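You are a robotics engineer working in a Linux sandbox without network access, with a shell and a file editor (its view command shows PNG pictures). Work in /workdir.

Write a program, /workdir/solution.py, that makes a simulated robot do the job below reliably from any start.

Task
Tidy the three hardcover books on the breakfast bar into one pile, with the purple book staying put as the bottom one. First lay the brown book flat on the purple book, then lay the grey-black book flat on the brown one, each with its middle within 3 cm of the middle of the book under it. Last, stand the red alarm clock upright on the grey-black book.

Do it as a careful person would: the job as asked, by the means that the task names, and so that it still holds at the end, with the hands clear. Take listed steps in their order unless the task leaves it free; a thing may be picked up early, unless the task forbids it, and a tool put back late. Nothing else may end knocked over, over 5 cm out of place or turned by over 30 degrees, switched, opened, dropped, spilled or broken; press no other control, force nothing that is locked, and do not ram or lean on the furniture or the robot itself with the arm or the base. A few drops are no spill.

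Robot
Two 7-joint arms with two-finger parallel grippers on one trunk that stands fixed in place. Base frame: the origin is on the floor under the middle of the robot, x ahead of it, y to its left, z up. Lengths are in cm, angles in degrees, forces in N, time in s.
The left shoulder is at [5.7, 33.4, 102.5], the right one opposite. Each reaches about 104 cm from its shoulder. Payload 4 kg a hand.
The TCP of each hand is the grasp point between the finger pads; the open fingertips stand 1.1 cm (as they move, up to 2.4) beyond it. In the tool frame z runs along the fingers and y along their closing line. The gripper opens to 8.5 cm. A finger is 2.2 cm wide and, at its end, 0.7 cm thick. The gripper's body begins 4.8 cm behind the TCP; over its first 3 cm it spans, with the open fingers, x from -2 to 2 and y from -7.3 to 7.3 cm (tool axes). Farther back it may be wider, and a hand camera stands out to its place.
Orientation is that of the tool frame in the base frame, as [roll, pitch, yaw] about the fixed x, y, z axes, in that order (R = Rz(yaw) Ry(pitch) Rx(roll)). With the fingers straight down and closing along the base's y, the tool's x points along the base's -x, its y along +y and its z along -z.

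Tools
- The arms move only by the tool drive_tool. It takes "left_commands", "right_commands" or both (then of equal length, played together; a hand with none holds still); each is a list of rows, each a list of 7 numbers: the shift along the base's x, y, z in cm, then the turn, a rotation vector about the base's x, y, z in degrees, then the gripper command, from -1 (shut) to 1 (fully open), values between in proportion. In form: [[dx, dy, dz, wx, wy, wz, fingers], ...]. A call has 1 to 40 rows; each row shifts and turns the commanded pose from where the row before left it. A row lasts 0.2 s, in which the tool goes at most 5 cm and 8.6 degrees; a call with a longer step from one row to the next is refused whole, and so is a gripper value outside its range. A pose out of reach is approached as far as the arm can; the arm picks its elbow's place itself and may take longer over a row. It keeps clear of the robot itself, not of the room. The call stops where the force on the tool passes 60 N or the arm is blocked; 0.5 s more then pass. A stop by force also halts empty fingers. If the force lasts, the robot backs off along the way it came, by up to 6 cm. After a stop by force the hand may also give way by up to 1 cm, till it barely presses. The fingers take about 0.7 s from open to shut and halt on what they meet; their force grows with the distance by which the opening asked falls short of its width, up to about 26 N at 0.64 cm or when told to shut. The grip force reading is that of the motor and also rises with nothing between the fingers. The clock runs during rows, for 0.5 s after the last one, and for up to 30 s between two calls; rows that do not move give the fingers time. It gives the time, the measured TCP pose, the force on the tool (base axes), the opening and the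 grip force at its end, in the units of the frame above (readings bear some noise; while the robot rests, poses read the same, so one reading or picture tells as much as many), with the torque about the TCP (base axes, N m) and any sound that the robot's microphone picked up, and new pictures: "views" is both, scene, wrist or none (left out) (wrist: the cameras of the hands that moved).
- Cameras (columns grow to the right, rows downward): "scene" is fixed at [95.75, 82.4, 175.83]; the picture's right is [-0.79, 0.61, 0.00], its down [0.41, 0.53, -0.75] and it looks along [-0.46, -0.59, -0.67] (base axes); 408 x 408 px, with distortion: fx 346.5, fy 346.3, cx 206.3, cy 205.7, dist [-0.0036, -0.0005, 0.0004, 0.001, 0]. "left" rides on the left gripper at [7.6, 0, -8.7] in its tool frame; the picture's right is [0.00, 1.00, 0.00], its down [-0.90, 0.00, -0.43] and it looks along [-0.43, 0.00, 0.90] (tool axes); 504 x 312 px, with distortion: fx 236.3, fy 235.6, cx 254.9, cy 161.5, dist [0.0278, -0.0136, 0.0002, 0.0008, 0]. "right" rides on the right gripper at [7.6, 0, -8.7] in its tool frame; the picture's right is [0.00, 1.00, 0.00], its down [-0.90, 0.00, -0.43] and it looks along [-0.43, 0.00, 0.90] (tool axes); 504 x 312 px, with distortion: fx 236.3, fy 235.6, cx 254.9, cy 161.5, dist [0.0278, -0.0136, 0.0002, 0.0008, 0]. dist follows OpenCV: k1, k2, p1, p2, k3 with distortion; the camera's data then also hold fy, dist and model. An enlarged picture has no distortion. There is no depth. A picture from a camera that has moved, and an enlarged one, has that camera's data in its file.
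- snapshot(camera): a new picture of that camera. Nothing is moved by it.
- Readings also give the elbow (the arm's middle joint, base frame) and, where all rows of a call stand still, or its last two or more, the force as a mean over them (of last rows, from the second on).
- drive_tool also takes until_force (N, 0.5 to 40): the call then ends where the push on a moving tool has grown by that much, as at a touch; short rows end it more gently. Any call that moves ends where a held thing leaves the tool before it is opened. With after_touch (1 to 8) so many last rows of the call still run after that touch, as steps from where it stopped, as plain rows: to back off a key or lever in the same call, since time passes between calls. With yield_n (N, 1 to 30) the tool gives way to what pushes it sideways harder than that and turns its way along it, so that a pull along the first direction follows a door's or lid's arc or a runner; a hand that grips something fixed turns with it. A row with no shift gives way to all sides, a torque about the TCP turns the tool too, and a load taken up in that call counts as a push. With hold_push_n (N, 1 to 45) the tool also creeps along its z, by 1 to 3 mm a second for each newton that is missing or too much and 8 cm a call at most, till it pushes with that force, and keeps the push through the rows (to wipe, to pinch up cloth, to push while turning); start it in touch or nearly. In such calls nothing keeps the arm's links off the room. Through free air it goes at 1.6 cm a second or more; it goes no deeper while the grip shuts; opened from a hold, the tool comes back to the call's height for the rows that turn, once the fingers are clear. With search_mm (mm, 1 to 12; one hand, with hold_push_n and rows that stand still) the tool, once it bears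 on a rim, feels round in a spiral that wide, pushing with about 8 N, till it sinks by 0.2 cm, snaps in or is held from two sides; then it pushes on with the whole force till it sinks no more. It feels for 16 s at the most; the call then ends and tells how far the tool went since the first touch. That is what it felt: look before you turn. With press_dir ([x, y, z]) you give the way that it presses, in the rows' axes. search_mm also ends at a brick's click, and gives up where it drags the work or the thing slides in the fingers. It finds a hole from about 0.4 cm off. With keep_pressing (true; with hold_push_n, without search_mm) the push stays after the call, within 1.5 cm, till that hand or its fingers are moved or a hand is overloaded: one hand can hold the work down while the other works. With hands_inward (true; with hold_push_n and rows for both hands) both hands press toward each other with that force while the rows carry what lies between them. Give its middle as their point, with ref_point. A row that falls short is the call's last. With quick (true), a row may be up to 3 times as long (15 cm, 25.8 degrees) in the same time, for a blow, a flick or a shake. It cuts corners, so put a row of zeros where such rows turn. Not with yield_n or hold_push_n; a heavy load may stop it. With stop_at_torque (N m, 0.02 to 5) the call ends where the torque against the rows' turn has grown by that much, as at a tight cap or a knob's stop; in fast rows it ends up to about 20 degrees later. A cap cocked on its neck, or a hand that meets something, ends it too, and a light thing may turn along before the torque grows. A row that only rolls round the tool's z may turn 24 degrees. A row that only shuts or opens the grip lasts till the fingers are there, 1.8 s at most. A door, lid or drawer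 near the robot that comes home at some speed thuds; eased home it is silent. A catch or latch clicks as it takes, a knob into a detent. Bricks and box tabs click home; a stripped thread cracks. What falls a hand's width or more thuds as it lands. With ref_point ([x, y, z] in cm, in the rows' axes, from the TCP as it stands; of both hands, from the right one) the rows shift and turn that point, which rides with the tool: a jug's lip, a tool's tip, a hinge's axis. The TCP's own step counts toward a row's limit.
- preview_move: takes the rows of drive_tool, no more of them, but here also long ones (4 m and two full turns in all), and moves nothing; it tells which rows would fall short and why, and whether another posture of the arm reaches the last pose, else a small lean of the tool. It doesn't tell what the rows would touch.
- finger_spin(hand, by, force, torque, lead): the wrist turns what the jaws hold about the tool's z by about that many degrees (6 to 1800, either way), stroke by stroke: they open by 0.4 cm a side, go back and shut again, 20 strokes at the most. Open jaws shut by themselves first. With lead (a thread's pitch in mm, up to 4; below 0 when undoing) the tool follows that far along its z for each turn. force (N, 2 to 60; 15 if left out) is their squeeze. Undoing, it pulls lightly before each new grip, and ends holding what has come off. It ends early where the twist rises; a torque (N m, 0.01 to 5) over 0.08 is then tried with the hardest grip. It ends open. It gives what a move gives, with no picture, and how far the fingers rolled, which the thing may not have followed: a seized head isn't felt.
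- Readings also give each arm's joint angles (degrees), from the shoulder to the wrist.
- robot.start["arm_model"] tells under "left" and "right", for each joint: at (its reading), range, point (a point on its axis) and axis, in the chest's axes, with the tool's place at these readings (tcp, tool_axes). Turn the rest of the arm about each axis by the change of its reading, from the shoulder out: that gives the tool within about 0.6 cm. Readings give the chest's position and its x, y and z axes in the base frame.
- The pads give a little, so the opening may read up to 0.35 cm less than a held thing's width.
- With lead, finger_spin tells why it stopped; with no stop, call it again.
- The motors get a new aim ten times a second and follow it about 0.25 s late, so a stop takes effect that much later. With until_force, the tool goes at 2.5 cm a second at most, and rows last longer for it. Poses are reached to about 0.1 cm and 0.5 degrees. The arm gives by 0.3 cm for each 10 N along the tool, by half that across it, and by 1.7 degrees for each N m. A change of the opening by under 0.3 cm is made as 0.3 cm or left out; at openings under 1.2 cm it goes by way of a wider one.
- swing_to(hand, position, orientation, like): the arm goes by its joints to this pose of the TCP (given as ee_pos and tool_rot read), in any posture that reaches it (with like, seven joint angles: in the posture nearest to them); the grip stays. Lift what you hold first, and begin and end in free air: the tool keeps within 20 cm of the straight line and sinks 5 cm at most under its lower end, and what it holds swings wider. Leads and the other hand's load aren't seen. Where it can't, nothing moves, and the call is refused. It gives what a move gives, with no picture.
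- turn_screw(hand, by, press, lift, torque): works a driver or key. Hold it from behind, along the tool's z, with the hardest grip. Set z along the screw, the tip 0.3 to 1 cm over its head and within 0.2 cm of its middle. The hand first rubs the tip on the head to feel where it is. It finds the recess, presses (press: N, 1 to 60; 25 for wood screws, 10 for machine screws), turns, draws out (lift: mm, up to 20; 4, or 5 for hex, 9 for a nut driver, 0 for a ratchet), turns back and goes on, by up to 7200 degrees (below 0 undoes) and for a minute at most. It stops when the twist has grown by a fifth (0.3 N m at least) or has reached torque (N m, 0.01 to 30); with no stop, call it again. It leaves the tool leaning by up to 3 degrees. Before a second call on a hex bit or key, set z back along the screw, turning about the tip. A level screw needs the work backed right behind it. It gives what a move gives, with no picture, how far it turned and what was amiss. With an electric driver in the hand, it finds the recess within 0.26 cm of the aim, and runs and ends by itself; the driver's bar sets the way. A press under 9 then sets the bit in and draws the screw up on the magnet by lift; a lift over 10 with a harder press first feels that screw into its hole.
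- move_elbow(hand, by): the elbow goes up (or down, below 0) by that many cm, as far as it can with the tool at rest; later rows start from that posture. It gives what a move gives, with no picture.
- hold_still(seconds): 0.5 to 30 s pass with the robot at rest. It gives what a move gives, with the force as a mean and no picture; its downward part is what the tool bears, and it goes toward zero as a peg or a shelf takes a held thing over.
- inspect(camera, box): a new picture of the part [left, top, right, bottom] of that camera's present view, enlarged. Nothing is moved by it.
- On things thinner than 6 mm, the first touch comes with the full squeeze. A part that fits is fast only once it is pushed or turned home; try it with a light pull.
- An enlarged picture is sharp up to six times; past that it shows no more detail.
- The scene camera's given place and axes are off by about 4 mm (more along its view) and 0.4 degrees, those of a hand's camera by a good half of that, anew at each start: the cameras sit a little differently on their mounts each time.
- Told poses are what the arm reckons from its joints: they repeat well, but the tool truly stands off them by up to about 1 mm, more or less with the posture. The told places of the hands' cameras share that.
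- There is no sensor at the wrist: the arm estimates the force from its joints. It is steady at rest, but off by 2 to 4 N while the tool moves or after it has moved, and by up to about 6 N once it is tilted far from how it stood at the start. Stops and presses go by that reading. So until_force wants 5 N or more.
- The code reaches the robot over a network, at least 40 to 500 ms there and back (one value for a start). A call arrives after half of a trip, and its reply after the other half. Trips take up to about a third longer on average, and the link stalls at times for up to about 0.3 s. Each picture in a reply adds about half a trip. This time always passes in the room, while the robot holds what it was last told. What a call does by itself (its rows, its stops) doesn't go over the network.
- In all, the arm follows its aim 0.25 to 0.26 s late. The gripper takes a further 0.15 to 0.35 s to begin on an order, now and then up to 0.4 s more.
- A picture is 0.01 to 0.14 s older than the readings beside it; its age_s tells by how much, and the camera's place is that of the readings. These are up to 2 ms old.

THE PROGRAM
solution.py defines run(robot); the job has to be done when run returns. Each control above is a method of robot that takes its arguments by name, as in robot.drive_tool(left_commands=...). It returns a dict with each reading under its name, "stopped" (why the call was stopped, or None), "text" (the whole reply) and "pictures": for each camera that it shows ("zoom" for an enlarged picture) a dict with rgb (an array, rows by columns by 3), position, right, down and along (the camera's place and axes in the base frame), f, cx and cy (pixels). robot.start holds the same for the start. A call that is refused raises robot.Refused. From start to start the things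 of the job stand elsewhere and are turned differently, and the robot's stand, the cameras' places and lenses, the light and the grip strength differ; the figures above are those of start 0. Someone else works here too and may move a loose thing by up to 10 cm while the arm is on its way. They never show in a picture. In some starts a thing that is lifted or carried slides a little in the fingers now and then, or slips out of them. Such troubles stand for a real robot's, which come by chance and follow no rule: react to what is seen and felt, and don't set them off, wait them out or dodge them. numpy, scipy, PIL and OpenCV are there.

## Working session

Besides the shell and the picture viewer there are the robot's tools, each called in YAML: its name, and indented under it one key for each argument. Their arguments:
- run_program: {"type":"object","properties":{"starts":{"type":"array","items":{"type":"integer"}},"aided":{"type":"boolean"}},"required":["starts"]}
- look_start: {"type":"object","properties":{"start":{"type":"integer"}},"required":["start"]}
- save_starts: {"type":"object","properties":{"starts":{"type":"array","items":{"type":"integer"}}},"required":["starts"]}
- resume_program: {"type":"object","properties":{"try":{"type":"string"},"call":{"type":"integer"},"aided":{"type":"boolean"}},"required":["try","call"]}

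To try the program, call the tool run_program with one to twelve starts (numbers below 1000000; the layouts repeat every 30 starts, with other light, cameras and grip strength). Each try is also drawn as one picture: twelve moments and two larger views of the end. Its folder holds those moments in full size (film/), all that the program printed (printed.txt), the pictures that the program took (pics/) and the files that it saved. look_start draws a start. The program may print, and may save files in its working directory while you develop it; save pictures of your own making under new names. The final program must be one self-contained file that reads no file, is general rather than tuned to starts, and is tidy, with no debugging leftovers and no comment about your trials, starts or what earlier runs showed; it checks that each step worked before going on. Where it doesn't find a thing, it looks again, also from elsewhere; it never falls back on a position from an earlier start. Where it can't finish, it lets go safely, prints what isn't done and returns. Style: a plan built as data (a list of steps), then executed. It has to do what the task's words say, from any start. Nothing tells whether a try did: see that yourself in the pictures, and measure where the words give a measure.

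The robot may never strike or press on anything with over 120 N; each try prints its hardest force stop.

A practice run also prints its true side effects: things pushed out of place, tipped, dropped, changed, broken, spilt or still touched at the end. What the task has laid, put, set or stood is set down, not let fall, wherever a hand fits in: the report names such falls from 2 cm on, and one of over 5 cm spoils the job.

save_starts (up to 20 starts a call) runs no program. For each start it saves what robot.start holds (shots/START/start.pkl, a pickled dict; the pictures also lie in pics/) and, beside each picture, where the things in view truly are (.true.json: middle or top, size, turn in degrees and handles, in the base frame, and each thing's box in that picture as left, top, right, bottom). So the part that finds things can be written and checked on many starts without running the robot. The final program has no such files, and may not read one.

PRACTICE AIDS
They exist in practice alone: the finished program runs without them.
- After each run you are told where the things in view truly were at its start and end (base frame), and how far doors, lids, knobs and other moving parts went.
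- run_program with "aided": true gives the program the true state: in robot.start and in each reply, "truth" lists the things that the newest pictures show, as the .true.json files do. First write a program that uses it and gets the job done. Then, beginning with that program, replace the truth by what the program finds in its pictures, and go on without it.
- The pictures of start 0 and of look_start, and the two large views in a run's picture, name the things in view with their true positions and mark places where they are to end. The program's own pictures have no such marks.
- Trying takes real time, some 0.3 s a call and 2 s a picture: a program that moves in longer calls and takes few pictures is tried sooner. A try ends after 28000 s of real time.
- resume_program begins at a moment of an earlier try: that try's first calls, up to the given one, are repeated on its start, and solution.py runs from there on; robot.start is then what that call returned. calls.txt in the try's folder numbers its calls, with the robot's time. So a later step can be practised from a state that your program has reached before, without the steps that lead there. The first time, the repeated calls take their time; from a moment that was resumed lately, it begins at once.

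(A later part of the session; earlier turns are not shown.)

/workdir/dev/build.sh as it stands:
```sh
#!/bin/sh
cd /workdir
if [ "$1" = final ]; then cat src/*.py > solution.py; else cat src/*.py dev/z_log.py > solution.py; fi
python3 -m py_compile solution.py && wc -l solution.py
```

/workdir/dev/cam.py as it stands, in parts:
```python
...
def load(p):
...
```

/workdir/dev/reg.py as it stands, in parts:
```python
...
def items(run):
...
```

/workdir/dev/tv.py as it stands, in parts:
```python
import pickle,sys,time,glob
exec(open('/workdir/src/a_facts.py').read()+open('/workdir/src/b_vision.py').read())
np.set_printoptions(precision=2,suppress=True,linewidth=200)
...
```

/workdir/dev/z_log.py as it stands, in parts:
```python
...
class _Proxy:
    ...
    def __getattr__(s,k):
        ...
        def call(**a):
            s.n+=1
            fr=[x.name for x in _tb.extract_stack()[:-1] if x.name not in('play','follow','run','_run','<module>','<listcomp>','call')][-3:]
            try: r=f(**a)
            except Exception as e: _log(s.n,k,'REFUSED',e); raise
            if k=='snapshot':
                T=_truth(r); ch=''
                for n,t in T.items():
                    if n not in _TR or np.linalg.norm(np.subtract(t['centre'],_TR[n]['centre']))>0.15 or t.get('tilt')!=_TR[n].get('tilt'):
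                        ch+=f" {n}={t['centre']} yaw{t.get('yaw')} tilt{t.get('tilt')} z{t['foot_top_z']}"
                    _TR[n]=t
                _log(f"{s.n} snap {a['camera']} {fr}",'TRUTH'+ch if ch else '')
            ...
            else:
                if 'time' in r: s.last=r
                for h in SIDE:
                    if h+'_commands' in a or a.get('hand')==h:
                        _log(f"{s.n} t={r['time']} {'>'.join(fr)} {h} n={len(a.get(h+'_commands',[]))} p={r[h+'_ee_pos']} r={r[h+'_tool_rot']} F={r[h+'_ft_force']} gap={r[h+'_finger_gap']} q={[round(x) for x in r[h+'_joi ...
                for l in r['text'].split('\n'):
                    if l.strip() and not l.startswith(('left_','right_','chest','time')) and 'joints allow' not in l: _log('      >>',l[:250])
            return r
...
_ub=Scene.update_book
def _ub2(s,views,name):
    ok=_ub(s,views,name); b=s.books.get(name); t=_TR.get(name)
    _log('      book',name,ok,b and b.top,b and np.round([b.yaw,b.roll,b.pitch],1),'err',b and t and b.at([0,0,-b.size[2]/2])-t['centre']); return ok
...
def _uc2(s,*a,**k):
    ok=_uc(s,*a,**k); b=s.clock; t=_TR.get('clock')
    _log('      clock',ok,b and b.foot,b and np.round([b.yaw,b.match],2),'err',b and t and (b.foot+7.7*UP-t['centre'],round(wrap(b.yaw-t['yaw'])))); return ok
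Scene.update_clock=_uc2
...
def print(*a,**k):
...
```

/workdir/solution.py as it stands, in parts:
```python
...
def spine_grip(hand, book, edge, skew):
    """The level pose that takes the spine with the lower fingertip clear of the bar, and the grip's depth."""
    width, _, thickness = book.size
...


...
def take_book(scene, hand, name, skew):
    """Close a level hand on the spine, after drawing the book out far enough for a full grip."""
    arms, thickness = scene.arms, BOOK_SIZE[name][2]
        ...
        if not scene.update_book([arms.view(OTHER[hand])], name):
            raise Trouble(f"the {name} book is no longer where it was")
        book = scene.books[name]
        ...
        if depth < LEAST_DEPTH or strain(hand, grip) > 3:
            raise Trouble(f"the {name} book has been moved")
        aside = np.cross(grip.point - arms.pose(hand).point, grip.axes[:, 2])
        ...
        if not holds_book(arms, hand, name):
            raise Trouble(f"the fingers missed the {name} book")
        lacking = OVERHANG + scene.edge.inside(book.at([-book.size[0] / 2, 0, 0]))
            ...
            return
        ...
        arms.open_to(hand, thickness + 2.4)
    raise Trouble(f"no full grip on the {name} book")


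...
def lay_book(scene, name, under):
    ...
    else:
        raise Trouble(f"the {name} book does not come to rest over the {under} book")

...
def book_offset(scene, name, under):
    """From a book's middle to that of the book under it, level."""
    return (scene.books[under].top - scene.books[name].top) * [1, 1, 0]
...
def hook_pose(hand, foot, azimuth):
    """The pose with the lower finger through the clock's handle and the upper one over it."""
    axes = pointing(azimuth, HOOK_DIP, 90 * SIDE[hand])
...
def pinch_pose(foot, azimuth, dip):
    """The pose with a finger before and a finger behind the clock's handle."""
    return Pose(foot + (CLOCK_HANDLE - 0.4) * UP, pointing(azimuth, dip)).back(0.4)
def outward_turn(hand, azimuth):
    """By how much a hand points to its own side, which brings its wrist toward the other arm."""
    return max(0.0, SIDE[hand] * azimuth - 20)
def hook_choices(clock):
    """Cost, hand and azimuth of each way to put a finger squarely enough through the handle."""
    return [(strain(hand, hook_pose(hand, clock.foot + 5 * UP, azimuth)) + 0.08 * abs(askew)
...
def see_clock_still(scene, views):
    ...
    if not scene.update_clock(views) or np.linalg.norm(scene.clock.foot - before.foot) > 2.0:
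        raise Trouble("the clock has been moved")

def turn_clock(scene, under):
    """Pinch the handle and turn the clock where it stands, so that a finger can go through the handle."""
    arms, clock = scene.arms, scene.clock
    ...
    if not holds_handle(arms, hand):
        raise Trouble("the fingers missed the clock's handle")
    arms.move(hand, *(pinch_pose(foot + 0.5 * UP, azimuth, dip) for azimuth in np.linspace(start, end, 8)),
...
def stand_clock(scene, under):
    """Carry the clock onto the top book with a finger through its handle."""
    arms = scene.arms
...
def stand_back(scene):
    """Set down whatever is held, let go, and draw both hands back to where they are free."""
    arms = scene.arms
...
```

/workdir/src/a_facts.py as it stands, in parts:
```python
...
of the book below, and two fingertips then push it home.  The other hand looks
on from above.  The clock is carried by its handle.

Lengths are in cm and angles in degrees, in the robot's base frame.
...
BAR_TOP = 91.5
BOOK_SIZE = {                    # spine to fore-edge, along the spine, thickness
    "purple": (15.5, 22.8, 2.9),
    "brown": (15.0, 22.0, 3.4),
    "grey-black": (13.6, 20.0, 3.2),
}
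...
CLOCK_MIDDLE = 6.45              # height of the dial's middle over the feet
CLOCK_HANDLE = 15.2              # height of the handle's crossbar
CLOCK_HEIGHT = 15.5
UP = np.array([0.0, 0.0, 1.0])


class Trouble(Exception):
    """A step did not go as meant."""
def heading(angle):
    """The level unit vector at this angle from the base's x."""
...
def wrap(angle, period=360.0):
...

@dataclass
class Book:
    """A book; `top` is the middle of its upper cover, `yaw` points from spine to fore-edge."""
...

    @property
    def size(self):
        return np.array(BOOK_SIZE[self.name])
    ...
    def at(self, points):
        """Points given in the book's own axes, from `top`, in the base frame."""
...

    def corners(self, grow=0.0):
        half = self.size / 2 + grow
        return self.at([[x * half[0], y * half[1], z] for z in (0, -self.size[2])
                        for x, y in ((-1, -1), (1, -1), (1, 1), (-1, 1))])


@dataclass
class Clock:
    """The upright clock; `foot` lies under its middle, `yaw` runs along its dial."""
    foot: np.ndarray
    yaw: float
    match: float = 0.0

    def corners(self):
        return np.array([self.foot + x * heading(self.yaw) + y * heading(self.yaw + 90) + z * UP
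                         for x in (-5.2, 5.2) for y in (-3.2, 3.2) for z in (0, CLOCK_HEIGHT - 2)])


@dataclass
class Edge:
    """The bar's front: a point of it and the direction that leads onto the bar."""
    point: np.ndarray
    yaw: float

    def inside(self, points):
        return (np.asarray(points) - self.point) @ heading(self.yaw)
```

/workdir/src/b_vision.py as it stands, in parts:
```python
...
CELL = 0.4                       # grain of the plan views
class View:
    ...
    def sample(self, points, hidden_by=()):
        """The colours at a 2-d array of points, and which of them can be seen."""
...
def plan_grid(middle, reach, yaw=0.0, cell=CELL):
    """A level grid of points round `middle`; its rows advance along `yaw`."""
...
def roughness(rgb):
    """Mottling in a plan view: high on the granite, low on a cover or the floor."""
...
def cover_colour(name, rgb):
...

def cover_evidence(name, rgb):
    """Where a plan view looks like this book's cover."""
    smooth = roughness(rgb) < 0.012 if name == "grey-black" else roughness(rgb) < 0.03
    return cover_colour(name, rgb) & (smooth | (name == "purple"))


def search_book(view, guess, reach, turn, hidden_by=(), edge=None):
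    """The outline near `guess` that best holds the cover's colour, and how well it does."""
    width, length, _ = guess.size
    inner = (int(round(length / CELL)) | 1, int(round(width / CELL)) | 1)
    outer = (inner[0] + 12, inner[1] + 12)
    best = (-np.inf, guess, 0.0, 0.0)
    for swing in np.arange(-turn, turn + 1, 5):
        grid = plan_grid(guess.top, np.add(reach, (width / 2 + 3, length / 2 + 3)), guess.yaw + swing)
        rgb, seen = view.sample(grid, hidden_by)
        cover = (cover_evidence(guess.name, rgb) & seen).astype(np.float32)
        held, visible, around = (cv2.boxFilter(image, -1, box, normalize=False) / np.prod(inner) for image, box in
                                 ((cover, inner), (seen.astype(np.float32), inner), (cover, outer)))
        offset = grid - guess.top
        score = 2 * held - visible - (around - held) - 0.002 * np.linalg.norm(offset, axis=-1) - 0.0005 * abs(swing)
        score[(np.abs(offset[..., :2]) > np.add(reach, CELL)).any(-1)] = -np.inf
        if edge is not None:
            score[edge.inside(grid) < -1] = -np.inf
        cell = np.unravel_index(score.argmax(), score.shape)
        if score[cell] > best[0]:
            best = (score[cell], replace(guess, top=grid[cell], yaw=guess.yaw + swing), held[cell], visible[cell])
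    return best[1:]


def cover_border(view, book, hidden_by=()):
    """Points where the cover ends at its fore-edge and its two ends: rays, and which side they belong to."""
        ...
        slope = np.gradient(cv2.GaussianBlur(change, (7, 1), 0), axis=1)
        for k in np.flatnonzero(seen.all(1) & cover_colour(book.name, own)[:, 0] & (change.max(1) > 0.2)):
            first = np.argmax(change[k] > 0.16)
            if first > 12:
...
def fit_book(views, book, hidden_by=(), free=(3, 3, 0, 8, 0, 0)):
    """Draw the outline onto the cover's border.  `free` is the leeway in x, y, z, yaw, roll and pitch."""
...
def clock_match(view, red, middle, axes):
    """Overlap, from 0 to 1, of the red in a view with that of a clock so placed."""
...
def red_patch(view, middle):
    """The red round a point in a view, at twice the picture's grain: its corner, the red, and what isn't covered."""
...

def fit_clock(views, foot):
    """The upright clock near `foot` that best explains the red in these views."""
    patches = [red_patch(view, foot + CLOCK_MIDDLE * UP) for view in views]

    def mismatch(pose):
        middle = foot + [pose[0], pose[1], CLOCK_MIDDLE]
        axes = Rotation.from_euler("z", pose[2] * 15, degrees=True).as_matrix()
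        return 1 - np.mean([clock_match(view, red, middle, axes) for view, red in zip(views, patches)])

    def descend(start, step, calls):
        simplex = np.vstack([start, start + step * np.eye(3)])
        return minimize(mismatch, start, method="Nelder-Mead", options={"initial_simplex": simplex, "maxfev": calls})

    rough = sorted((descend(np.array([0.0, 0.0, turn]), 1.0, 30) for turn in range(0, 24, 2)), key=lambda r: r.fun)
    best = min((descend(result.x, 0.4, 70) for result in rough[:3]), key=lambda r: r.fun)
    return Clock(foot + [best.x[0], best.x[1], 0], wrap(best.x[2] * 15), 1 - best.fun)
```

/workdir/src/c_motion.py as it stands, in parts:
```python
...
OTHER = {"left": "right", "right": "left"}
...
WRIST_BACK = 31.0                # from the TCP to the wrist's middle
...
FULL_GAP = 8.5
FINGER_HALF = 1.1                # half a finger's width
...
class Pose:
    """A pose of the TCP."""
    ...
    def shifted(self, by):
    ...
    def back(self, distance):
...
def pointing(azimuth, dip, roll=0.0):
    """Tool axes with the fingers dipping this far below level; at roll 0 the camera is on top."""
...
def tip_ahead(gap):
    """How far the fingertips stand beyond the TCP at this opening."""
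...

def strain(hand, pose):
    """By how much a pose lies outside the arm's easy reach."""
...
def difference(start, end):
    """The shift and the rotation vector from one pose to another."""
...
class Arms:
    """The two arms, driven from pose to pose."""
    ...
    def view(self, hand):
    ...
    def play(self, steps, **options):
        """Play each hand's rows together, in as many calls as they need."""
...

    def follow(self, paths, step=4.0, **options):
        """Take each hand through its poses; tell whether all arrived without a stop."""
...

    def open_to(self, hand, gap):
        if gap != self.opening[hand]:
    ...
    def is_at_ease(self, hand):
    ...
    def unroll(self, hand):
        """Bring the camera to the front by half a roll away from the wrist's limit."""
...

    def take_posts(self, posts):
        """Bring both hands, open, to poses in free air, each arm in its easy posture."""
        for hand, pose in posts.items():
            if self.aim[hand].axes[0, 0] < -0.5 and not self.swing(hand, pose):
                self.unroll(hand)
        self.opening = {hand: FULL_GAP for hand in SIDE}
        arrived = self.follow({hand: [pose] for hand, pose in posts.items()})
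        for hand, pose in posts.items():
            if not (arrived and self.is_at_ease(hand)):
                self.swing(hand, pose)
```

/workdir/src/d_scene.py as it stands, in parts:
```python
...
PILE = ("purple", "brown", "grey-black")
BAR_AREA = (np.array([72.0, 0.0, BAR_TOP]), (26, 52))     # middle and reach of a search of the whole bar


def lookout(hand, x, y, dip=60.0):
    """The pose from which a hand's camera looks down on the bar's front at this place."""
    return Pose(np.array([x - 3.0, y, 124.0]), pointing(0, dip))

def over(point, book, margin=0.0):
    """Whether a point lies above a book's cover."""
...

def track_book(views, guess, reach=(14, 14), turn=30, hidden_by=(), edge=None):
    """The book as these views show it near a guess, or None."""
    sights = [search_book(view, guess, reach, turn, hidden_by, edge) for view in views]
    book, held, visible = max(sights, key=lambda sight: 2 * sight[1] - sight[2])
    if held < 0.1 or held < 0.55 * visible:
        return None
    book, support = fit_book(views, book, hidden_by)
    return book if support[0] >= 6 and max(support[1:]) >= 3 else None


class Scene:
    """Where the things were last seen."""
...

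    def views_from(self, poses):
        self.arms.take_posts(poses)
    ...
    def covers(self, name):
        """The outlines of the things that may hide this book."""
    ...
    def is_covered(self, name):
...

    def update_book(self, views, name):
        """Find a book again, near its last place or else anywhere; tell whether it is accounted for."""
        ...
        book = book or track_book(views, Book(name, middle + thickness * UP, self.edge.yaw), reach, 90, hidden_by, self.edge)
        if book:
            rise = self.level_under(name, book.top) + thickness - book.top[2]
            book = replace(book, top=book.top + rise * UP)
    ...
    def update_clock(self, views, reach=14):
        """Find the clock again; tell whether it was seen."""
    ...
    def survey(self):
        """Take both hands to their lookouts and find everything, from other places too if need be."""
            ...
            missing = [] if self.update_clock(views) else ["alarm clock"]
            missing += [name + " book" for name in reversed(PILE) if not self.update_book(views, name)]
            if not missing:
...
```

View /tmp/m.png

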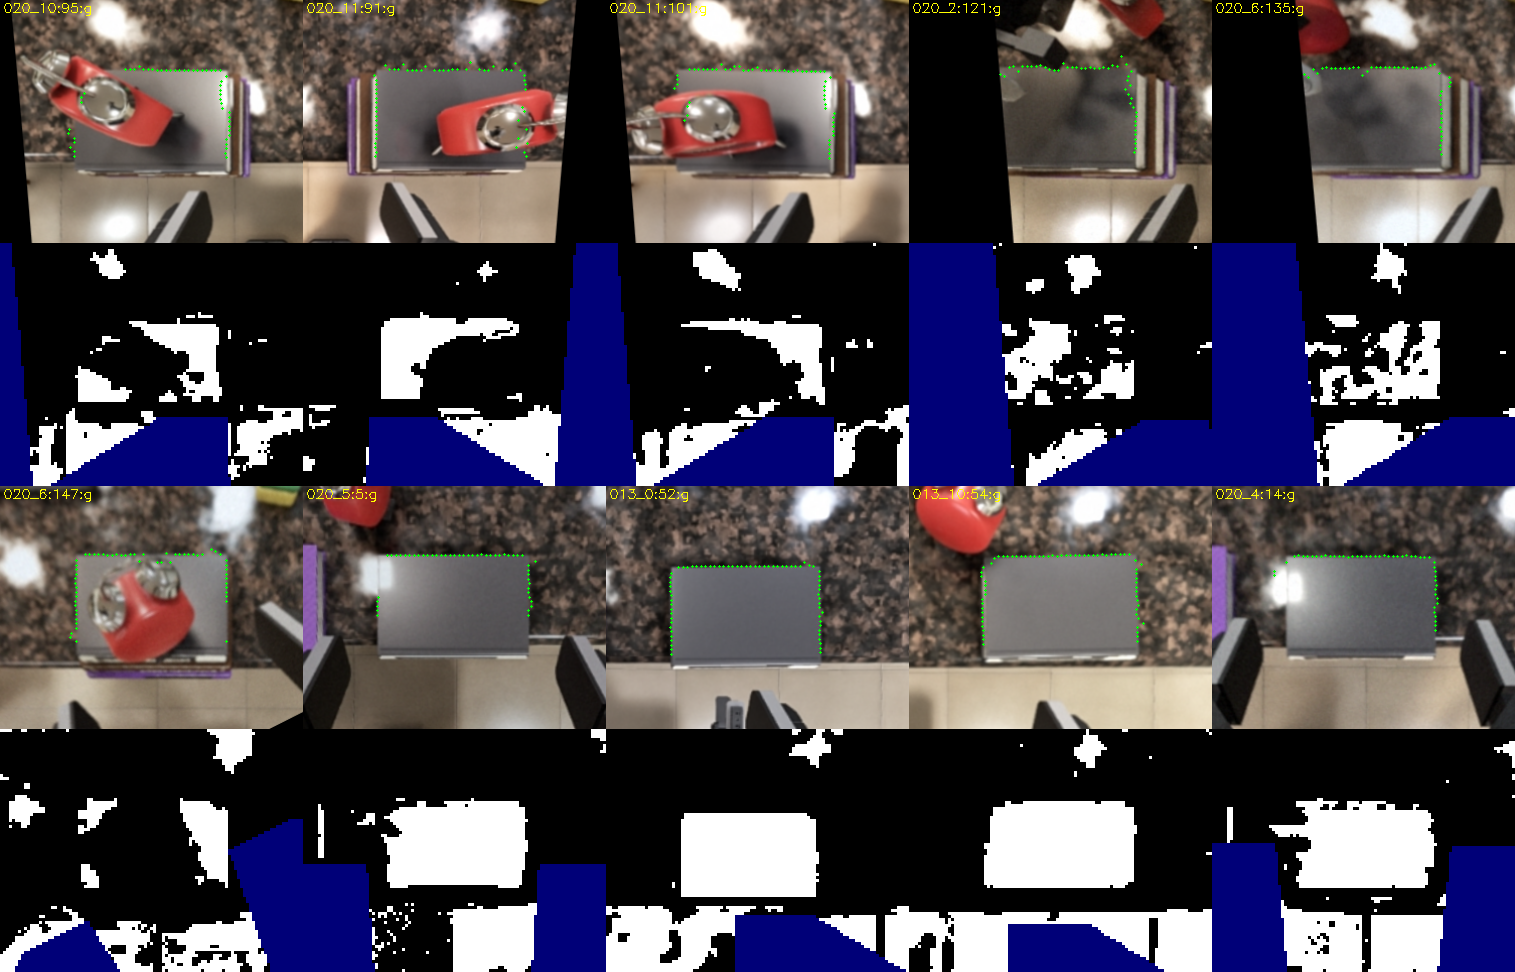

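```bash
cd /workdir; python3 - <<'E'
import re
p='src/b_vision.py'; s=open(p).read()
old=s[s.index("def cover_evidence"):s.index("def cover_border")]
new='''def cover_evidence(name, rgb):
    """Where a plan view looks like this book's cover."""
    return cover_colour(name, rgb) & (roughness(rgb) < {"purple": np.inf, "brown": 0.03, "grey-black": 0.016}[name])


def search_book(view, guess, reach, turn, hidden_by=(), edge=None):
    """The outline near `guess` that best holds the cover's colour, and the shares of it so coloured and in sight."""
    width, length, _ = guess.size
    inner = (int(round(length / CELL)) | 1, int(round(width / CELL)) | 1)
    outer = (inner[0] + 12, inner[1] + 12)
    best = (-np.inf, guess, 0.0, 0.0)
    for swing in np.arange(-turn, turn + 1, 5):
        grid = plan_grid(guess.top, np.add(reach, (width / 2 + 3, length / 2 + 3)), guess.yaw + swing)
        rgb, seen = view.sample(grid, hidden_by)
        on_bar = edge.inside(grid) > -1 if edge else np.ones_like(seen)
        seen &= on_bar
        cover = (cover_evidence(guess.name, rgb) & seen).astype(np.float32)
        held, visible, around = (cv2.boxFilter(image, -1, box, normalize=False) / np.prod(inner) for image, box in
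                                 ((cover, inner), (seen.astype(np.float32), inner), (cover, outer)))
        offset = grid - guess.top
        score = 2 * held - 0.8 * visible - (around - held) - 0.002 * np.linalg.norm(offset, axis=-1) - 0.0005 * abs(swing)
        score[(np.abs(offset[..., :2]) > np.add(reach, CELL)).any(-1) | ~on_bar] = -np.inf
        cell = np.unravel_index(score.argmax(), score.shape)
        if score[cell] > best[0]:
            best = (score[cell], replace(guess, top=grid[cell], yaw=guess.yaw + swing), held[cell], visible[cell])
    return best[1:]


'''
s=s.replace(old,new)
s=s.replace('''        for k in np.flatnonzero(seen.all(1) & cover_colour(book.name, own)[:, 0] & (change.max(1) > 0.2)):
''','''        plain = cover_colour(book.name, own)[:, 0] & (change[:, :12].max(1) < 0.08)
        for k in np.flatnonzero(seen.all(1) & plain & (change.max(1) > 0.2)):
''')
open(p,'w').write(s)
p='src/d_scene.py'; s=open(p).read()
old=s[s.index("def track_book"):s.index("class Scene")]
new='''def track_book(views, guess, reach=(14, 14), turn=30, hidden_by=(), edge=None):
    """The book as these views show it, at a guess or near it, or None."""
    sights = [search_book(view, guess, reach, turn, hidden_by, edge) for view in views]
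    starts = [guess] + [book for book, held, visible in sights if held > max(0.1, 0.5 * visible)]
    book, support = max((fit_book(views, start, hidden_by) for start in starts), key=lambda fit: sum(fit[1]))
    return book if support[0] >= 10 and max(support[1:]) >= 6 else None


'''
s=s.replace(old,new)
open(p,'w').write(s)
E
timeout 570 python3 dev/reg.py '020_*' '013_*'; cat > dev/unseen.py <<'E'
import pickle,numpy as np
R=pickle.load(open('/tmp/reg.pkl','rb'))
u=[r for r in R if np.isnan(r[5]).any()]
print(' '.join(f"{r[0][:3]}_{r[0][9:]}:{r[1]}:{r[3][0]}({int(r[4][0])},{int(r[4][1])};{int(np.isnan(r[5]).sum())})" for r in u if 15<r[4][0]<490 and r[4][1]<250))
E
python3 dev/unseen.py
```

```text
purple 160 unseen [0 0 0 0] wrong [0 0 0 0] median 0.32
brown 336 unseen [7 8 7 7] wrong [0 0 0 0] median 0.27
grey-black 379 unseen [38 46 45 48] wrong [1 4 8 8] median 0.37
020_start2 5 left grey-black [532. 147.] [0.8  2.87 2.85  nan]
020_start6 19 left grey-black [525. 150.] [0.48 0.47 2.06 0.48]
020_start6 21 left grey-black [525. 150.] [0.51 0.51 2.06 0.51]
013_start0 6 left grey-black [519.  89.] [0.48 2.43 2.43 2.43]
013_start0 52 right grey-black [338. 137.] [2.08 2.07 2.08 2.07]
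013_start2 3 left grey-black [532. 149.] [0.79 2.85 2.85  nan]
013_start2 16 left grey-black [527. 149.] [0.76 0.76 0.76 2.59]
013_start2 18 left grey-black [526. 149.] [0.75 0.75 0.75 2.59]
013_start2 27 left grey-black [527. 149.] [0.76 0.77 0.76 2.6 ]
013_start3 3 left grey-black [504. 149.] [0.55 0.55 4.25 0.56]
013_start3 13 left grey-black [525. 149.] [0.54 0.54 2.19 0.54]
013_start9 13 left grey-black [523. 150.] [0.51 0.5  0.5  2.21]
013_start9 15 left grey-black [523. 150.] [0.5  0.5  0.5  2.21]
013_start9 24 left grey-black [523. 151.] [0.5  0.49 0.51 2.24]
167 s
020_10:97:g(459,182;3) 020_6:147:g(263,160;4) 020_6:165:g(54,179;1) 013_10:103:g(16,123;1) 013_2:112:g(121,138;2) 013_4:69:g(285,213;4) 013_4:70:g(211,212;4) 013_4:87:g(280,173;4) 013_4:88:g(218,172;4) 013_9:49:b(145,143;1) 013_9:49:g(293,136;2) 013_9:54:g(279,137;1) 013_9:97:g(392,137;3)
```

```bash
cd /workdir; cp -r src dev/src_v020; python3 - <<'E'
def sub(p,a,b,new):
    s=open(p).read(); i=s.index(a); j=s.index(b,i) if b else len(s)
    open(p,'w').write(s[:i]+new+s[j:])
def rep(p,a,b):
    s=open(p).read(); assert a in s,a; open(p,'w').write(s.replace(a,b))

# ---- facts
p='src/a_facts.py'
rep(p,'''on from above.  The clock is carried by its handle.
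''','''on from above.  The clock is carried with one finger through its handle.  After
every step both hands look at the bar again, and the first step of the plan
that does not hold yet is done next.
''')
sub(p,'    def corners(self, grow','@dataclass\nclass Edge','''    def corners(self, grow=0.0):
        half = self.size / 2 + grow
        return self.at([[x * half[0], y * half[1], z] for z in (0, -self.size[2])
                        for x, y in ((-1, -1), (1, -1), (1, 1), (-1, 1))])

    def outline(self):
        """Points all round the upper cover."""
        corners = self.corners()[:4]
        return np.linspace(corners, np.roll(corners, 1, 0), 40).reshape(-1, 3)


@dataclass
class Clock:
    """The clock; `foot` lies under its middle, `yaw` runs along its dial, `match` tells how well it fits the views."""
    foot: np.ndarray
    yaw: float
    match: float = 0.0
    upright: bool = True

    @property
    def axes(self):
        return np.column_stack([heading(self.yaw), heading(self.yaw + 90), UP])

    def corners(self):
        return self.foot + np.array([[x * CLOCK_HALF[0], y * CLOCK_HALF[1], z] for x in (-1, 1) for y in (-1, 1)
                                     for z in (0, CLOCK_HEIGHT - 2)]) @ self.axes.T

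    def distance(self, points):
        """From the nearest of these points to the box round the clock; below 0 inside it."""
        beyond = np.abs((points - self.foot - CLOCK_HALF[2] * UP) @ self.axes) - CLOCK_HALF
        return (np.linalg.norm(np.maximum(beyond, 0), axis=-1) + np.minimum(beyond.max(-1), 0)).min()


''')
rep(p,'''CLOCK_HEIGHT = 15.5
''','''CLOCK_HEIGHT = 15.5
CLOCK_HALF = np.array([5.2, 3.2, CLOCK_HEIGHT / 2])
''')

# ---- vision: standing or lying
p='src/b_vision.py'
sub(p,'def fit_clock',None,'''def fit_clock(views, foot):
    """The clock near `foot`, standing or lying, that best explains the red in these views."""
    patches = [red_patch(view, foot + CLOCK_MIDDLE * UP) for view in views]

    def fit(tilt, height, turns):
        def mismatch(pose):
            middle = foot + [pose[0], pose[1], height]
            axes = Rotation.from_euler("xz", [tilt, pose[2] * 15], degrees=True).as_matrix()
            return 1 - np.mean([clock_match(view, red, middle, axes) for view, red in zip(views, patches)])

        def descend(start, step, calls):
            options = {"initial_simplex": np.vstack([start, start + step * np.eye(3)]), "maxfev": calls}
            return minimize(mismatch, start, method="Nelder-Mead", options=options)

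        rough = sorted((descend(np.array([0.0, 0.0, turn / 15]), 1.0, 30) for turn in turns), key=lambda r: r.fun)
        best = min((descend(result.x, 0.4, 70) for result in rough[:3]), key=lambda r: r.fun)
        return Clock(foot + [best.x[0], best.x[1], 0], wrap(best.x[2] * 15), 1 - best.fun, tilt == 0)

    standing = fit(0, CLOCK_MIDDLE, range(0, 360, 30))
    if standing.match > 0.7:
        return standing
    lying = max((fit(tilt, 2.6, range(0, 360, 120)) for tilt in (-90, 90)), key=lambda clock: clock.match)
    return lying if lying.match > standing.match + 0.1 else standing
''')

# ---- motion
p='src/c_motion.py'
rep(p,'''    @property
    def azimuth(self):''','''    def at_height(self, z):
        return self.shifted((z - self.point[2]) * UP)

    def toward(self, other, share):
        shift, turn = difference(self, other)
        return Pose(self.point + share * shift, Rotation.from_rotvec(share * turn, degrees=True).as_matrix() @ self.axes)

    @property
    def azimuth(self):''')
rep(p,'''def strain(hand, pose):''','''def hand_points(pose, gap):
    """Points on the outside of a hand's fingers, their linkage and its camera."""
    rings = [(FINGER_HALF, gap / 2, tip_ahead(gap)), (FINGER_HALF, gap / 2 + 0.7, tip_ahead(gap)),
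             (FINGER_HALF, gap / 2 + 1.3, -1.0), (1.5, gap / 2 + 3.0, -3.0), (2.0, 7.3, -6.0), (2.0, 3.5, -6.0)]
    local = [[a * x, b * y, z] for x, y, z in rings for a in (-1, 1) for b in (-1, 1)]
    local += [[x, y, z] for x in (5.6, 9.6) for y in (-2.3, 2.3) for z in (-7.0, -11.0)]
    return pose.point + np.array(local) @ pose.axes.T


def strain(hand, pose):''')
sub(p,'    def follow(self','    def open_to','''    def is_at(self, hand, pose):
        shift, turn = map(np.linalg.norm, difference(self.pose(hand), pose))
        return shift < 0.8 and turn < 4 and not self.reading["stopped"]

    def follow(self, paths, step=4.0, **options):
        """Take each hand through its poses; tell whether all arrived without a stop."""
        steps = {}
        for hand, path in paths.items():
            steps[hand] = []
            for start, end in zip([self.aim[hand], *path], path):
                shift, turn = difference(start, end)
                count = int(max(np.linalg.norm(shift) / step, np.linalg.norm(turn) / min(8.0, 3 * step))) + 1
                steps[hand] += [np.r_[shift, turn] / count] * count
        self.play(steps, **options)
        if not self.reading["stopped"] and not all(self.is_at(hand, path[-1]) for hand, path in paths.items()):
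            self.play({hand: [np.zeros(6)] * 8 for hand in paths})
        for hand, path in paths.items():
            self.aim[hand] = path[-1] if self.is_at(hand, path[-1]) else self.pose(hand)
        return all(self.aim[hand] is path[-1] for hand, path in paths.items())

    def move(self, hand, *path, step=4.0):
        """Go from pose to pose; where the arm falls behind with nothing in its way, go on more slowly."""
        for pose in path:
            if self.follow({hand: [pose]}, step):
                continue
            lagged = "blocked" in (self.reading["stopped"] or "") and np.linalg.norm(self.reading[hand + "_ft_force"]) < 14
            if not (lagged and self.follow({hand: [pose]}, step / 3)):
                raise Trouble(f"the {hand} hand did not get where it was sent")

    def feel(self, hand, pose, force, step=0.5):
        """Go slowly to a pose or to the first touch; tell whether the way was free."""
        start = self.aim[hand]
        if self.follow({hand: [pose]}, step, until_force=force):
            return True
        if "row's line" in (self.reading["stopped"] or ""):
            way = pose.point - start.point
            self.aim[hand] = start.toward(pose, (self.pose(hand).point - start.point) @ way / (way @ way))
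        return False

    def set_down(self, hand, depth, force):
        """Lower what a hand holds, by `depth` at most, until it bears twice at one height; tell whether it does."""
        lowest, touch = self.aim[hand].shifted(-depth * UP), np.inf
        while not self.feel(hand, lowest, force, 0.3):
            if self.aim[hand].point[2] > touch - 0.3:
                return True
            touch = self.aim[hand].point[2]
        return False

''')
sub(p,'    def take_posts',None,'''    def take_posts(self, posts):
        """Bring both hands, open, to poses over the bar's front, each arm in its easy posture."""
        refuges = {hand: pose.shifted([-12, 8 * SIDE[hand], 3]) for hand, pose in posts.items()}
        for hand in posts:
            if self.aim[hand].axes[0, 0] < -0.5 and not self.swing(hand, refuges[hand]):
                self.unroll(hand)
        self.opening = {hand: FULL_GAP for hand in SIDE}
        self.follow({hand: [pose] for hand, pose in posts.items()})
        for hand, pose in posts.items():
            if not (self.aim[hand] is pose and self.is_at_ease(hand)):
                self.follow({hand: [refuges[hand]]})
                self.swing(hand, refuges[hand])
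                self.follow({hand: [pose]})
''')

# ---- scene
p='src/d_scene.py'
rep(p,'''    def views_from(self''','''    def side_post(self, hand):
        """A lookout that leaves the pile to the other hand and leans to keep it in sight."""
        post = self.post(hand, 30.0)
        return Pose(post.point, Rotation.from_euler("x", -20 * SIDE[hand], degrees=True).as_matrix() @ post.axes)

    def views_from(self''')
sub(p,'    def update_book','        if book:\n            rise','''    def update_book(self, views, name, anywhere=False):
        """Find a book again, near its last place or else anywhere; tell whether it is accounted for."""
        thickness = BOOK_SIZE[name][2]
        hidden_by = self.covers(name)
        book = name in self.books and track_book(views, self.books[name], hidden_by=hidden_by, edge=self.edge)
        if self.is_covered(name) and (not book or np.linalg.norm(book.top - self.books[name].top) < 1.5):
            return True
        if anywhere and not book:
            middle, reach = BAR_AREA
            book = track_book(views, Book(name, middle + thickness * UP, self.edge.yaw), reach, 90, hidden_by, self.edge)
''')
rep(p,'if not self.update_book(views, name)]','if not self.update_book(views, name, anywhere=True)]')
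E
cat > src/e_skills.py <<'E'


# ---------------------------------------------------------------- handling the books

CLEARANCE = 0.55                 # kept between the lower fingertip and what it passes
OVERHANG = 4.0                   # of the spine beyond the bar, for a full grip
FULL_DEPTH = 3.4                 # how far the fingers then reach onto the covers
LEAST_DEPTH = 0.7
LINKAGE_DROP = 7.3               # how far the lower finger's linkage hangs under a level hand
LINKAGE_BACK = 3.3               # and how far behind the fingertip it begins
HOVER = 2.0                      # between a carried book and the pile
STROKES = [(FULL_GAP, aside) for aside in (0, -2, 2, -4, 4)] + [(0.0, aside) for aside in (0, -3, 3, -6, 6, -8.5, 8.5)]


def spine_grip(hand, book, edge, skew):
    """The level pose that takes the spine with the lower fingertip clear of the bar, and the grip's depth."""
    width, _, thickness = book.size
    azimuth = book.yaw + skew
    spine = book.at([-width / 2, 0, -thickness / 2])
    room = -edge.inside(spine) - CLEARANCE - FINGER_HALF * abs(np.sin(np.radians(azimuth - edge.yaw)))
    depth = min(room, FULL_DEPTH)
    tip = spine + depth / 2 * (heading(book.yaw) + heading(azimuth))
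    return Pose(tip, pointing(azimuth, 0, 90 * SIDE[hand])).back(tip_ahead(thickness)), depth


def laying_pose(grip, book, base, edge, turn=0.0):
    """The hand's pose that lays a held book on another, as far on as the lower finger and its linkage allow."""
    spin = Rotation.from_euler("z", wrap(base.yaw + turn - book.yaw), degrees=True).as_matrix()
    centred = Pose(base.top + spin @ (grip.point - book.top), spin @ grip.axes).at_height(base.top[2] + book.size[2] / 2)
    tip = centred.back(-tip_ahead(book.size[2])).point
    short = ((tip - base.top) @ heading(base.yaw) + base.size[0] / 2 + CLEARANCE
             + FINGER_HALF * abs(np.sin(np.radians(centred.azimuth - base.yaw))))
    if tip[2] - LINKAGE_DROP < BAR_TOP:
        short = max(short, min(edge.inside(tip) - LINKAGE_BACK, base.size[0] / 2 - 1.3))
    return centred.shifted(-short * heading(base.yaw))


def choose_grip(book, base, edge):
    """The hand, and its skew to the book, that reach both the book and the pile most easily, and the strain of it."""
    def effort(hand, skew):
        grip, _ = spine_grip(hand, book, edge, skew)
        return 2 * strain(hand, grip) + strain(hand, laying_pose(grip, book, base, edge))

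    choices = [(hand, skew, effort(hand, skew)) for hand in SIDE for skew in range(-30, 31, 5)]
    return min(choices, key=lambda choice: choice[2] + 0.2 * abs(choice[1]))


def slide_book(scene, name, shift):
    """Slide a book with the fingertips: pushed, or drawn if toward the robot, where the hand keeps clear of the clock."""
    arms, book = scene.arms, scene.books[name]
    way = shift / np.linalg.norm(shift)
    across = np.cross(UP, way)
    pushing = way @ heading(scene.edge.yaw) > -0.7
    azimuth = np.degrees(np.arctan2(way[1], way[0])) + (0 if pushing else 180)
    half, breadth = book.size[[0, 1] if abs(way @ heading(book.yaw)) > 0.7 else [1, 0]] / 2
    outline = book.outline() - book.top
    height = max(other.top[2] for other in scene.books.values()) + 6

    def stroke(dip, gap, aside):
        axes = pointing(azimuth, dip)
        corner = tip_ahead(gap) * axes[:, 2] + (FINGER_HALF if pushing else -FINGER_HALF) * axes[:, 0]
        contact = 1.2 * UP if pushing else 1.7 * (UP + way / np.tan(np.radians(dip)))
        middle = Pose(book.top + aside * across - contact - corner, axes)
        start = middle.shifted(((outline[np.abs(outline @ across - aside) < gap / 2 + 1.5] @ way).min() - 1.3) * way)
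        return start.at_height(height).back(10), start.at_height(height), start, middle.shifted(shift - half * way)

    def room(dip, gap, aside):
        return min(scene.clock.distance(hand_points(pose, gap)) for pose in stroke(dip, gap, aside))

    def cost(choice):
        hand, dip, gap, aside = choice
        _, _, start, end = stroke(dip, gap, aside)
        return (strain(hand, start) + strain(hand, end) + 0.03 * abs(dip - (50 if pushing else 70))
                - 0.05 * SIDE[hand] * (start.back(WRIST_BACK).point[1] - scene.books["purple"].top[1] / 2)
                + 0.4 * abs(aside) + 2 * (gap == 0) + 15 * max(0.0, 1.2 - room(dip, gap, aside)))

    hand, dip, gap, aside = min(((hand, dip, gap, aside) for hand in SIDE for dip in range(40 if pushing else 55, 71, 5)
                                 for gap, aside in STROKES if abs(aside) + gap / 2 < breadth - 0.5), key=cost)
    if room(dip, gap, aside) < 0:
        raise Trouble(f"the clock is in the way of the {name} book")
    near, above, start, end = stroke(dip, gap, aside)
    arms.move(OTHER[hand], scene.side_post(OTHER[hand]))
    arms.opening[hand] = gap
    arms.move(hand, near, above)
    if arms.feel(hand, start, 6):
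        arms.feel(hand, end, 18)
    clear = arms.aim[hand].shifted(-0.7 * way)
    arms.move(hand, clear, clear.at_height(height))


def holds_book(arms, hand, name):
    return abs(arms.gap(hand) - BOOK_SIZE[name][2]) < 0.5


def take_book(scene, hand, name, skew):
    """Close a level hand on the spine, after drawing the book out far enough for a full grip."""
    arms, thickness = scene.arms, BOOK_SIZE[name][2]
    grip, _ = spine_grip(hand, scene.books[name], scene.edge, skew)
    arms.opening[hand] = thickness + 2.4
    arms.move(hand, grip.back(8))
    for _ in range(7):
        if not scene.update_book([arms.view(OTHER[hand])], name):
            raise Trouble(f"the {name} book is no longer where it was")
        book = scene.books[name]
        grip, depth = spine_grip(hand, book, scene.edge, skew)
        if depth < LEAST_DEPTH or strain(hand, grip) > 3:
            raise Trouble(f"the {name} book has been moved")
        to_go = grip.point - arms.aim[hand].point
        if np.linalg.norm(np.cross(to_go, grip.axes[:, 2])) > 1.5:
            arms.move(hand, arms.aim[hand].back(3), grip.back(8))
            continue
        if np.linalg.norm(to_go) > 4.5:
            arms.move(hand, grip.back(4))
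            continue
        if not arms.feel(hand, grip, 7):
            arms.move(hand, arms.aim[hand].back(CLEARANCE))
        arms.open_to(hand, 0)
        if not holds_book(arms, hand, name):
            raise Trouble(f"the fingers missed the {name} book")
        lacking = OVERHANG + scene.edge.inside(book.at([-book.size[0] / 2, 0, 0]))
        if lacking < 0.7 and np.linalg.norm(arms.aim[hand].point - grip.point) < 1.0:
            return
        arms.move(hand, arms.aim[hand].shifted(-lacking * heading(scene.edge.yaw) + 0.15 * UP), step=0.7)
        arms.open_to(hand, thickness + 2.4)
    raise Trouble(f"no full grip on the {name} book")


def carry(scene, hand, name, *path):
    """Move the level hand that holds a book, and the book's reckoned place with it; tell whether the grip holds."""
    arms, book = scene.arms, scene.books[name]
    start, end = arms.aim[hand], path[-1]
    arms.move(hand, *path, step=1.5)
    scene.books[name] = replace(book, top=end.point + end.axes @ start.axes.T @ (book.top - start.point),
                                yaw=book.yaw + end.azimuth - start.azimuth)
    return holds_book(arms, hand, name)


def aim_book(scene, hand, name, under):
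    """See how a book sits in the hand and where the pile is; give the hand's pose over the pile."""
    grip, view = scene.arms.aim[hand], scene.arms.view(OTHER[hand])
    book = scene.books[name] = track_book([view], scene.books[name], (4, 5), 20) or scene.books[name]
    scene.update_book([view], under)
    choices = {turn: laying_pose(grip, book, scene.books[under], scene.edge, turn) for turn in range(-30, 31, 5)}
    return choices[min(choices, key=lambda turn: strain(hand, choices[turn]) + 0.25 * abs(turn))].shifted(HOVER * UP)


def bring_book(scene, hand, name, under):
    """Lift a held book and carry it along the bar's edge, then inward, till it hovers over the other."""
    slipped = Trouble(f"the {name} book has slipped in the fingers")
    length, thickness = BOOK_SIZE[name][1:]
    lifted = scene.arms.aim[hand].at_height(scene.books[under].top[2] + thickness / 2 + HOVER)
    if not carry(scene, hand, name, lifted):
        raise slipped
    hover, inward = aim_book(scene, hand, name, under), heading(scene.edge.yaw)
    to_go = (hover.point - lifted.point) @ inward
    entry = lifted.shifted(min(to_go + 1.5, 0) * inward)
    abreast = hover.shifted(min(-to_go, 1.5) * inward)
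    overlapping = entry.toward(abreast, 1 - (length - 2) / max(np.linalg.norm(abreast.point - entry.point), length - 2))
    if not carry(scene, hand, name, entry, overlapping):
        carry(scene, hand, name, entry, lifted)
        raise slipped
    path = [abreast, hover]
    for _ in range(4):
        if not carry(scene, hand, name, *path):
            raise slipped
        path = [aim_book(scene, hand, name, under)]
        if np.linalg.norm(path[0].point - scene.arms.aim[hand].point) < 0.8:
            return
    raise Trouble(f"the {name} book does not come to rest over the {under} book")


def lay_book(scene, name, under):
    """Carry a book by its spine onto another, or first slide it to where a hand can take it."""
    arms, book, base, edge = scene.arms, scene.books[name], scene.books[under], scene.edge
    hand, skew, effort = choose_grip(book, base, edge)
    if spine_grip(hand, book, edge, skew)[1] < LEAST_DEPTH + 0.1:
        lacking = OVERHANG - 1.0 + edge.inside(book.top) - book.size[0] / 2
        return slide_book(scene, name, -max(lacking, 0.5) * heading(edge.yaw))
    along = heading(edge.yaw + 90)
    apart = (base.top - book.top) @ along
    spare = abs(apart) - (book.size[1] + base.size[1]) / 2 - 4.0
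    if effort > 3 and spare > 2:
        return slide_book(scene, name, np.sign(apart) * spare * along)

    arms.move(OTHER[hand], scene.post(OTHER[hand], 0.6 * SIDE[hand] * apart))
    take_book(scene, hand, name, skew)
    bring_book(scene, hand, name, under)
    if not arms.set_down(hand, HOVER + 0.7, 8):
        raise Trouble(f"nothing bears the {name} book")
    scene.books[name] = replace(scene.books[name], top=scene.books[name].top - HOVER * UP)
    arms.open_to(hand, book.size[2] + 2.0)
    arms.move(hand, arms.aim[hand].back(6), step=2.0)


def book_offset(scene, name, under):
    """From a book's middle to that of the book under it, level."""
    return (scene.books[under].top - scene.books[name].top) * [1, 1, 0]


def book_is_on(scene, name, under):
    return over(scene.books[name].top, scene.books[under])


def book_is_centred(scene, name, under):
    """A book that is still free is centred closely; one that bears a load is left if it is well within the 3 cm."""
    loaded = scene.is_covered(name) or over(scene.clock.foot, scene.books[name])
    return np.linalg.norm(book_offset(scene, name, under)) < (2.4 if loaded else 1.4)


def centre_book(scene, name, under):
    """Slide a book over the one under it, along whichever side it is farther off; one that overhangs it goes first."""
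    if scene.is_covered(name) and not book_is_centred(scene, PILE[-1], name):
        name, under = PILE[-1], name
    offset, yaw = book_offset(scene, name, under), scene.books[under].yaw
    way = max((heading(yaw), heading(yaw + 90)), key=lambda way: abs(offset @ way))
    slide_book(scene, name, (offset @ way) * way)


# ---------------------------------------------------------------- handling the clock

HOOK_DIP = 18.0
HOOK_GAP = 1.8
HOOK_DEPTH = 1.9                 # how far the lower finger reaches through the handle


def hook_pose(hand, foot, azimuth):
    """The pose with the lower finger through the clock's handle and the upper one over it."""
    axes = pointing(azimuth, HOOK_DIP, 90 * SIDE[hand])
    return Pose(foot + (CLOCK_HANDLE + 0.1) * UP, axes).back(tip_ahead(HOOK_GAP) - HOOK_DEPTH)


def pinch_pose(foot, azimuth, dip):
    """The pose with a finger before and a finger behind the clock's handle."""
    return Pose(foot + (CLOCK_HANDLE - 0.4) * UP, pointing(azimuth, dip)).back(0.4)


def outward_turn(hand, azimuth):
    """By how much a hand points to its own side, which brings its wrist toward the other arm."""
    return max(0.0, SIDE[hand] * azimuth - 20)


def hook_choices(clock):
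    """Cost, hand and azimuth of each way to put a finger squarely enough through the handle."""
    return [(strain(hand, hook_pose(hand, clock.foot + 5 * UP, azimuth)) + 0.08 * abs(askew)
             + 0.01 * abs(azimuth) + 0.1 * outward_turn(hand, azimuth), hand, azimuth)
            for hand in SIDE for side in (-90, 90) for askew in range(-20, 21, 5)
            for azimuth in [wrap(clock.yaw + side + askew)] if abs(azimuth) < 110]


def see_clock_still(scene, views):
    """Find the clock more exactly with the newest view added; that view has to show it where it stood."""
    before = scene.clock
    if not scene.update_clock(views[-1:]) or np.linalg.norm(scene.clock.foot - before.foot) > 1.5:
        raise Trouble("the clock has been moved")
    if len(views) > 1:
        scene.update_clock(views)


def take_handle(arms, hand, pose):
    arms.move(hand, pose, step=1.0)
    arms.open_to(hand, 0)
    if not holds_handle(arms, hand):
        raise Trouble("the fingers missed the clock's handle")


def holds_handle(arms, hand):
    return 0.12 < arms.gap(hand) < 0.9


def turn_clock(scene, under):
    """Pinch the handle and turn the clock where it stands, so that a finger can go through the handle."""
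    arms, clock = scene.arms, scene.clock
    if not clock.upright:
        raise Trouble("the clock has fallen over")

    def cost(choice):
        hand, start, end, dip = choice
        return (sum(strain(hand, pinch_pose(clock.foot, azimuth, dip)) + 0.1 * outward_turn(hand, azimuth)
                    for azimuth in (start, end))
                + 0.04 * abs(wrap(start - clock.yaw, 180)) + 0.01 * abs(end - start) + 0.03 * abs(dip - 50) + 2 * ease[end])

    azimuths = range(-70, 71, 10)
    ease = {end: min(hook_choices(replace(clock, yaw=end)))[0] for end in azimuths}
    hand, start, end, dip = min(((hand, start, end, dip) for hand in SIDE for start in azimuths for end in azimuths
                                 for dip in (20, 30, 40, 50) if abs(wrap(start - clock.yaw, 180)) < 50), key=cost)
    arms.move(OTHER[hand], scene.side_post(OTHER[hand]))
    for standoff in (14, 6):
        arms.move(hand, pinch_pose(scene.clock.foot, start, dip).back(standoff))
        see_clock_still(scene, [arms.view(hand)])
    foot = scene.clock.foot
    take_handle(arms, hand, pinch_pose(foot, start, dip))
    turn = [pinch_pose(foot + 0.5 * UP, azimuth, dip) for azimuth in np.linspace(start, end, 8)]
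    if not arms.follow({hand: turn + [pinch_pose(foot, end, dip)]}, 2.0):
        raise Trouble("the clock was not turned all the way")
    arms.open_to(hand, FULL_GAP)
    arms.move(hand, arms.aim[hand].back(8), step=2.0)


def stand_clock(scene, under):
    """Carry the clock onto the top book with a finger through its handle."""
    arms = scene.arms
    _, hand, azimuth = min(hook_choices(scene.clock))
    arms.move(OTHER[hand], scene.side_post(OTHER[hand]))
    arms.move(hand, pinch_pose(scene.clock.foot, azimuth, 40).back(14))
    views = [arms.view(hand)]
    see_clock_still(scene, views)
    _, _, azimuth = min(choice for choice in hook_choices(scene.clock) if choice[1] == hand)
    arms.opening[hand] = HOOK_GAP
    for standoff in (12, 4):
        arms.move(hand, hook_pose(hand, scene.clock.foot, azimuth).back(standoff))
        views.append(arms.view(hand))
        see_clock_still(scene, views)
    hook = hook_pose(hand, scene.clock.foot, azimuth)
    arms.move(hand, hook.back(3.5))
    take_handle(arms, hand, hook)

    scene.update_book([arms.view(OTHER[hand])], under)
    goal = scene.books[under].top
    turned = min(range(-70, 71, 5), key=lambda end: strain(hand, hook_pose(hand, goal, end))
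                 + 0.1 * outward_turn(hand, end) + 0.02 * abs(end - azimuth))
    above = hook_pose(hand, goal + 1.3 * UP, turned)
    lifted = hook.at_height(above.point[2])
    arms.move(hand, lifted, above, step=1.5)
    if not holds_handle(arms, hand):
        raise Trouble("the clock has slipped from the fingers")
    if not arms.set_down(hand, 2.2, 5):
        arms.move(hand, above, lifted, step=1.5)
        raise Trouble(f"the {under} book is not under the clock")
    scene.clock = replace(scene.clock, foot=goal)
    arms.open_to(hand, HOOK_GAP)
    arms.move(hand, arms.aim[hand].back(7), step=1.0)


def clock_is_on(scene, under):
    return scene.clock.upright and over(scene.clock.foot, scene.books[under], 3.0)


def clock_is_ready(scene, under):
    return clock_is_on(scene, under) or scene.clock.upright and min(hook_choices(scene.clock))[0] < 3.0


def stand_back(scene):
    """Set down whatever is held, let go, and draw both hands back to where they are free."""
    arms = scene.arms
    for hand in SIDE:
        if arms.opening[hand] == 0 and arms.gap(hand) > 0.12:
            arms.set_down(hand, 12, 7)
            arms.open_to(hand, arms.gap(hand) + 1.5)
        pose = arms.aim[hand]
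        if abs(pose.axes[2, 2]) < 0.2:
            if arms.follow({hand: [pose.back(max(scene.edge.inside(pose.point) + 10.5, 0))]}, 2.0):
                arms.follow({hand: [scene.post(hand)]})
        elif pose.point[2] < LOOKOUT_HEIGHT - 1:
            arms.follow({hand: [pose.back(8), pose.back(8).at_height(max(pose.back(8).point[2], 112))]}, 2.0)
E
cat > src/f_plan.py <<'E'


# ---------------------------------------------------------------- the plan

@dataclass
class Step:
    words: str
    do: callable
    is_done: callable
    things: tuple


PLAN = [
    Step("lay the brown book on the purple book", lay_book, book_is_on, ("brown", "purple")),
    Step("centre the brown book on the purple book", centre_book, book_is_centred, ("brown", "purple")),
    Step("lay the grey-black book on the brown book", lay_book, book_is_on, ("grey-black", "brown")),
    Step("centre the grey-black book on the brown book", centre_book, book_is_centred, ("grey-black", "brown")),
    Step("turn the alarm clock's handle toward a hand", turn_clock, clock_is_ready, ("grey-black",)),
    Step("stand the alarm clock on the grey-black book", stand_clock, clock_is_on, ("grey-black",)),
]
MOST_ROUNDS = 22
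MOST_TROUBLES = 4                # in a row


def run(robot):
    """Look, do the first step of the plan that does not hold yet, and look again, until all of them hold."""
    scene = Scene(Arms(robot))
    left_to_do, troubles = PLAN, 0
    for rounds_left in range(MOST_ROUNDS, -1, -1):
        try:
            scene.survey()
            left_to_do = [step for step in PLAN if not step.is_done(scene, *step.things)]
            if not left_to_do or not rounds_left or troubles >= MOST_TROUBLES:
                break
            print("Next:", left_to_do[0].words)
            left_to_do[0].do(scene, *left_to_do[0].things)
            troubles = 0
        except (Trouble, robot.Refused) as trouble:
            print("Trouble:", trouble)
            troubles += 1
        stand_back(scene)
        if troubles > MOST_TROUBLES:
            break
    for step in left_to_do:
        print("Not done:", step.words)
    if not left_to_do:
        print("Done: the books are piled and the clock stands on them.")
E
python3 - <<'E'
def rep(p,a,b):
    s=open(p).read(); assert a in s,a; open(p,'w').write(s.replace(a,b))
rep('/workdir/src/d_scene.py','''search of the whole bar
''','''search of the whole bar
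LOOKOUT_HEIGHT = 124.0
''')
rep('/workdir/src/d_scene.py','y, 124.0]','y, LOOKOUT_HEIGHT]')
rep('/workdir/dev/z_log.py','''def _ub2(s,views,name):
    ok=_ub(s,views,name);''','''def _ub2(s,views,name,**k):
    ok=_ub(s,views,name,**k);''')
rep('/workdir/dev/z_log.py',"np.round([b.yaw,b.match],2)","np.round([b.yaw,b.match,b.upright],2)")
rep('/workdir/dev/z_log.py',"'<listcomp>','call')]","'<listcomp>','call','_run_code','_run_module_as_main')]")
rep('/workdir/dev/z_log.py',"if l.strip() and not l.startswith(('left_','right_','chest','time'))","if l.strip() and not l.startswith(('left_','right_','chest','time','stops so far','stopped in row'))")
rep('/workdir/dev/z_log.py',"'STOP '+str(r['stopped'])","'STOP '+str(r['stopped']).split(':',1)[-1][:45]")
E
sh dev/build.sh; python3 -m pyflakes src/a_facts.py >/dev/null 2>&1; cat src/*.py > /tmp/s.py; python3 -m pyflakes /tmp/s.py
```

```text
1153 solution.py
python3.13: No module named pyflakes
```

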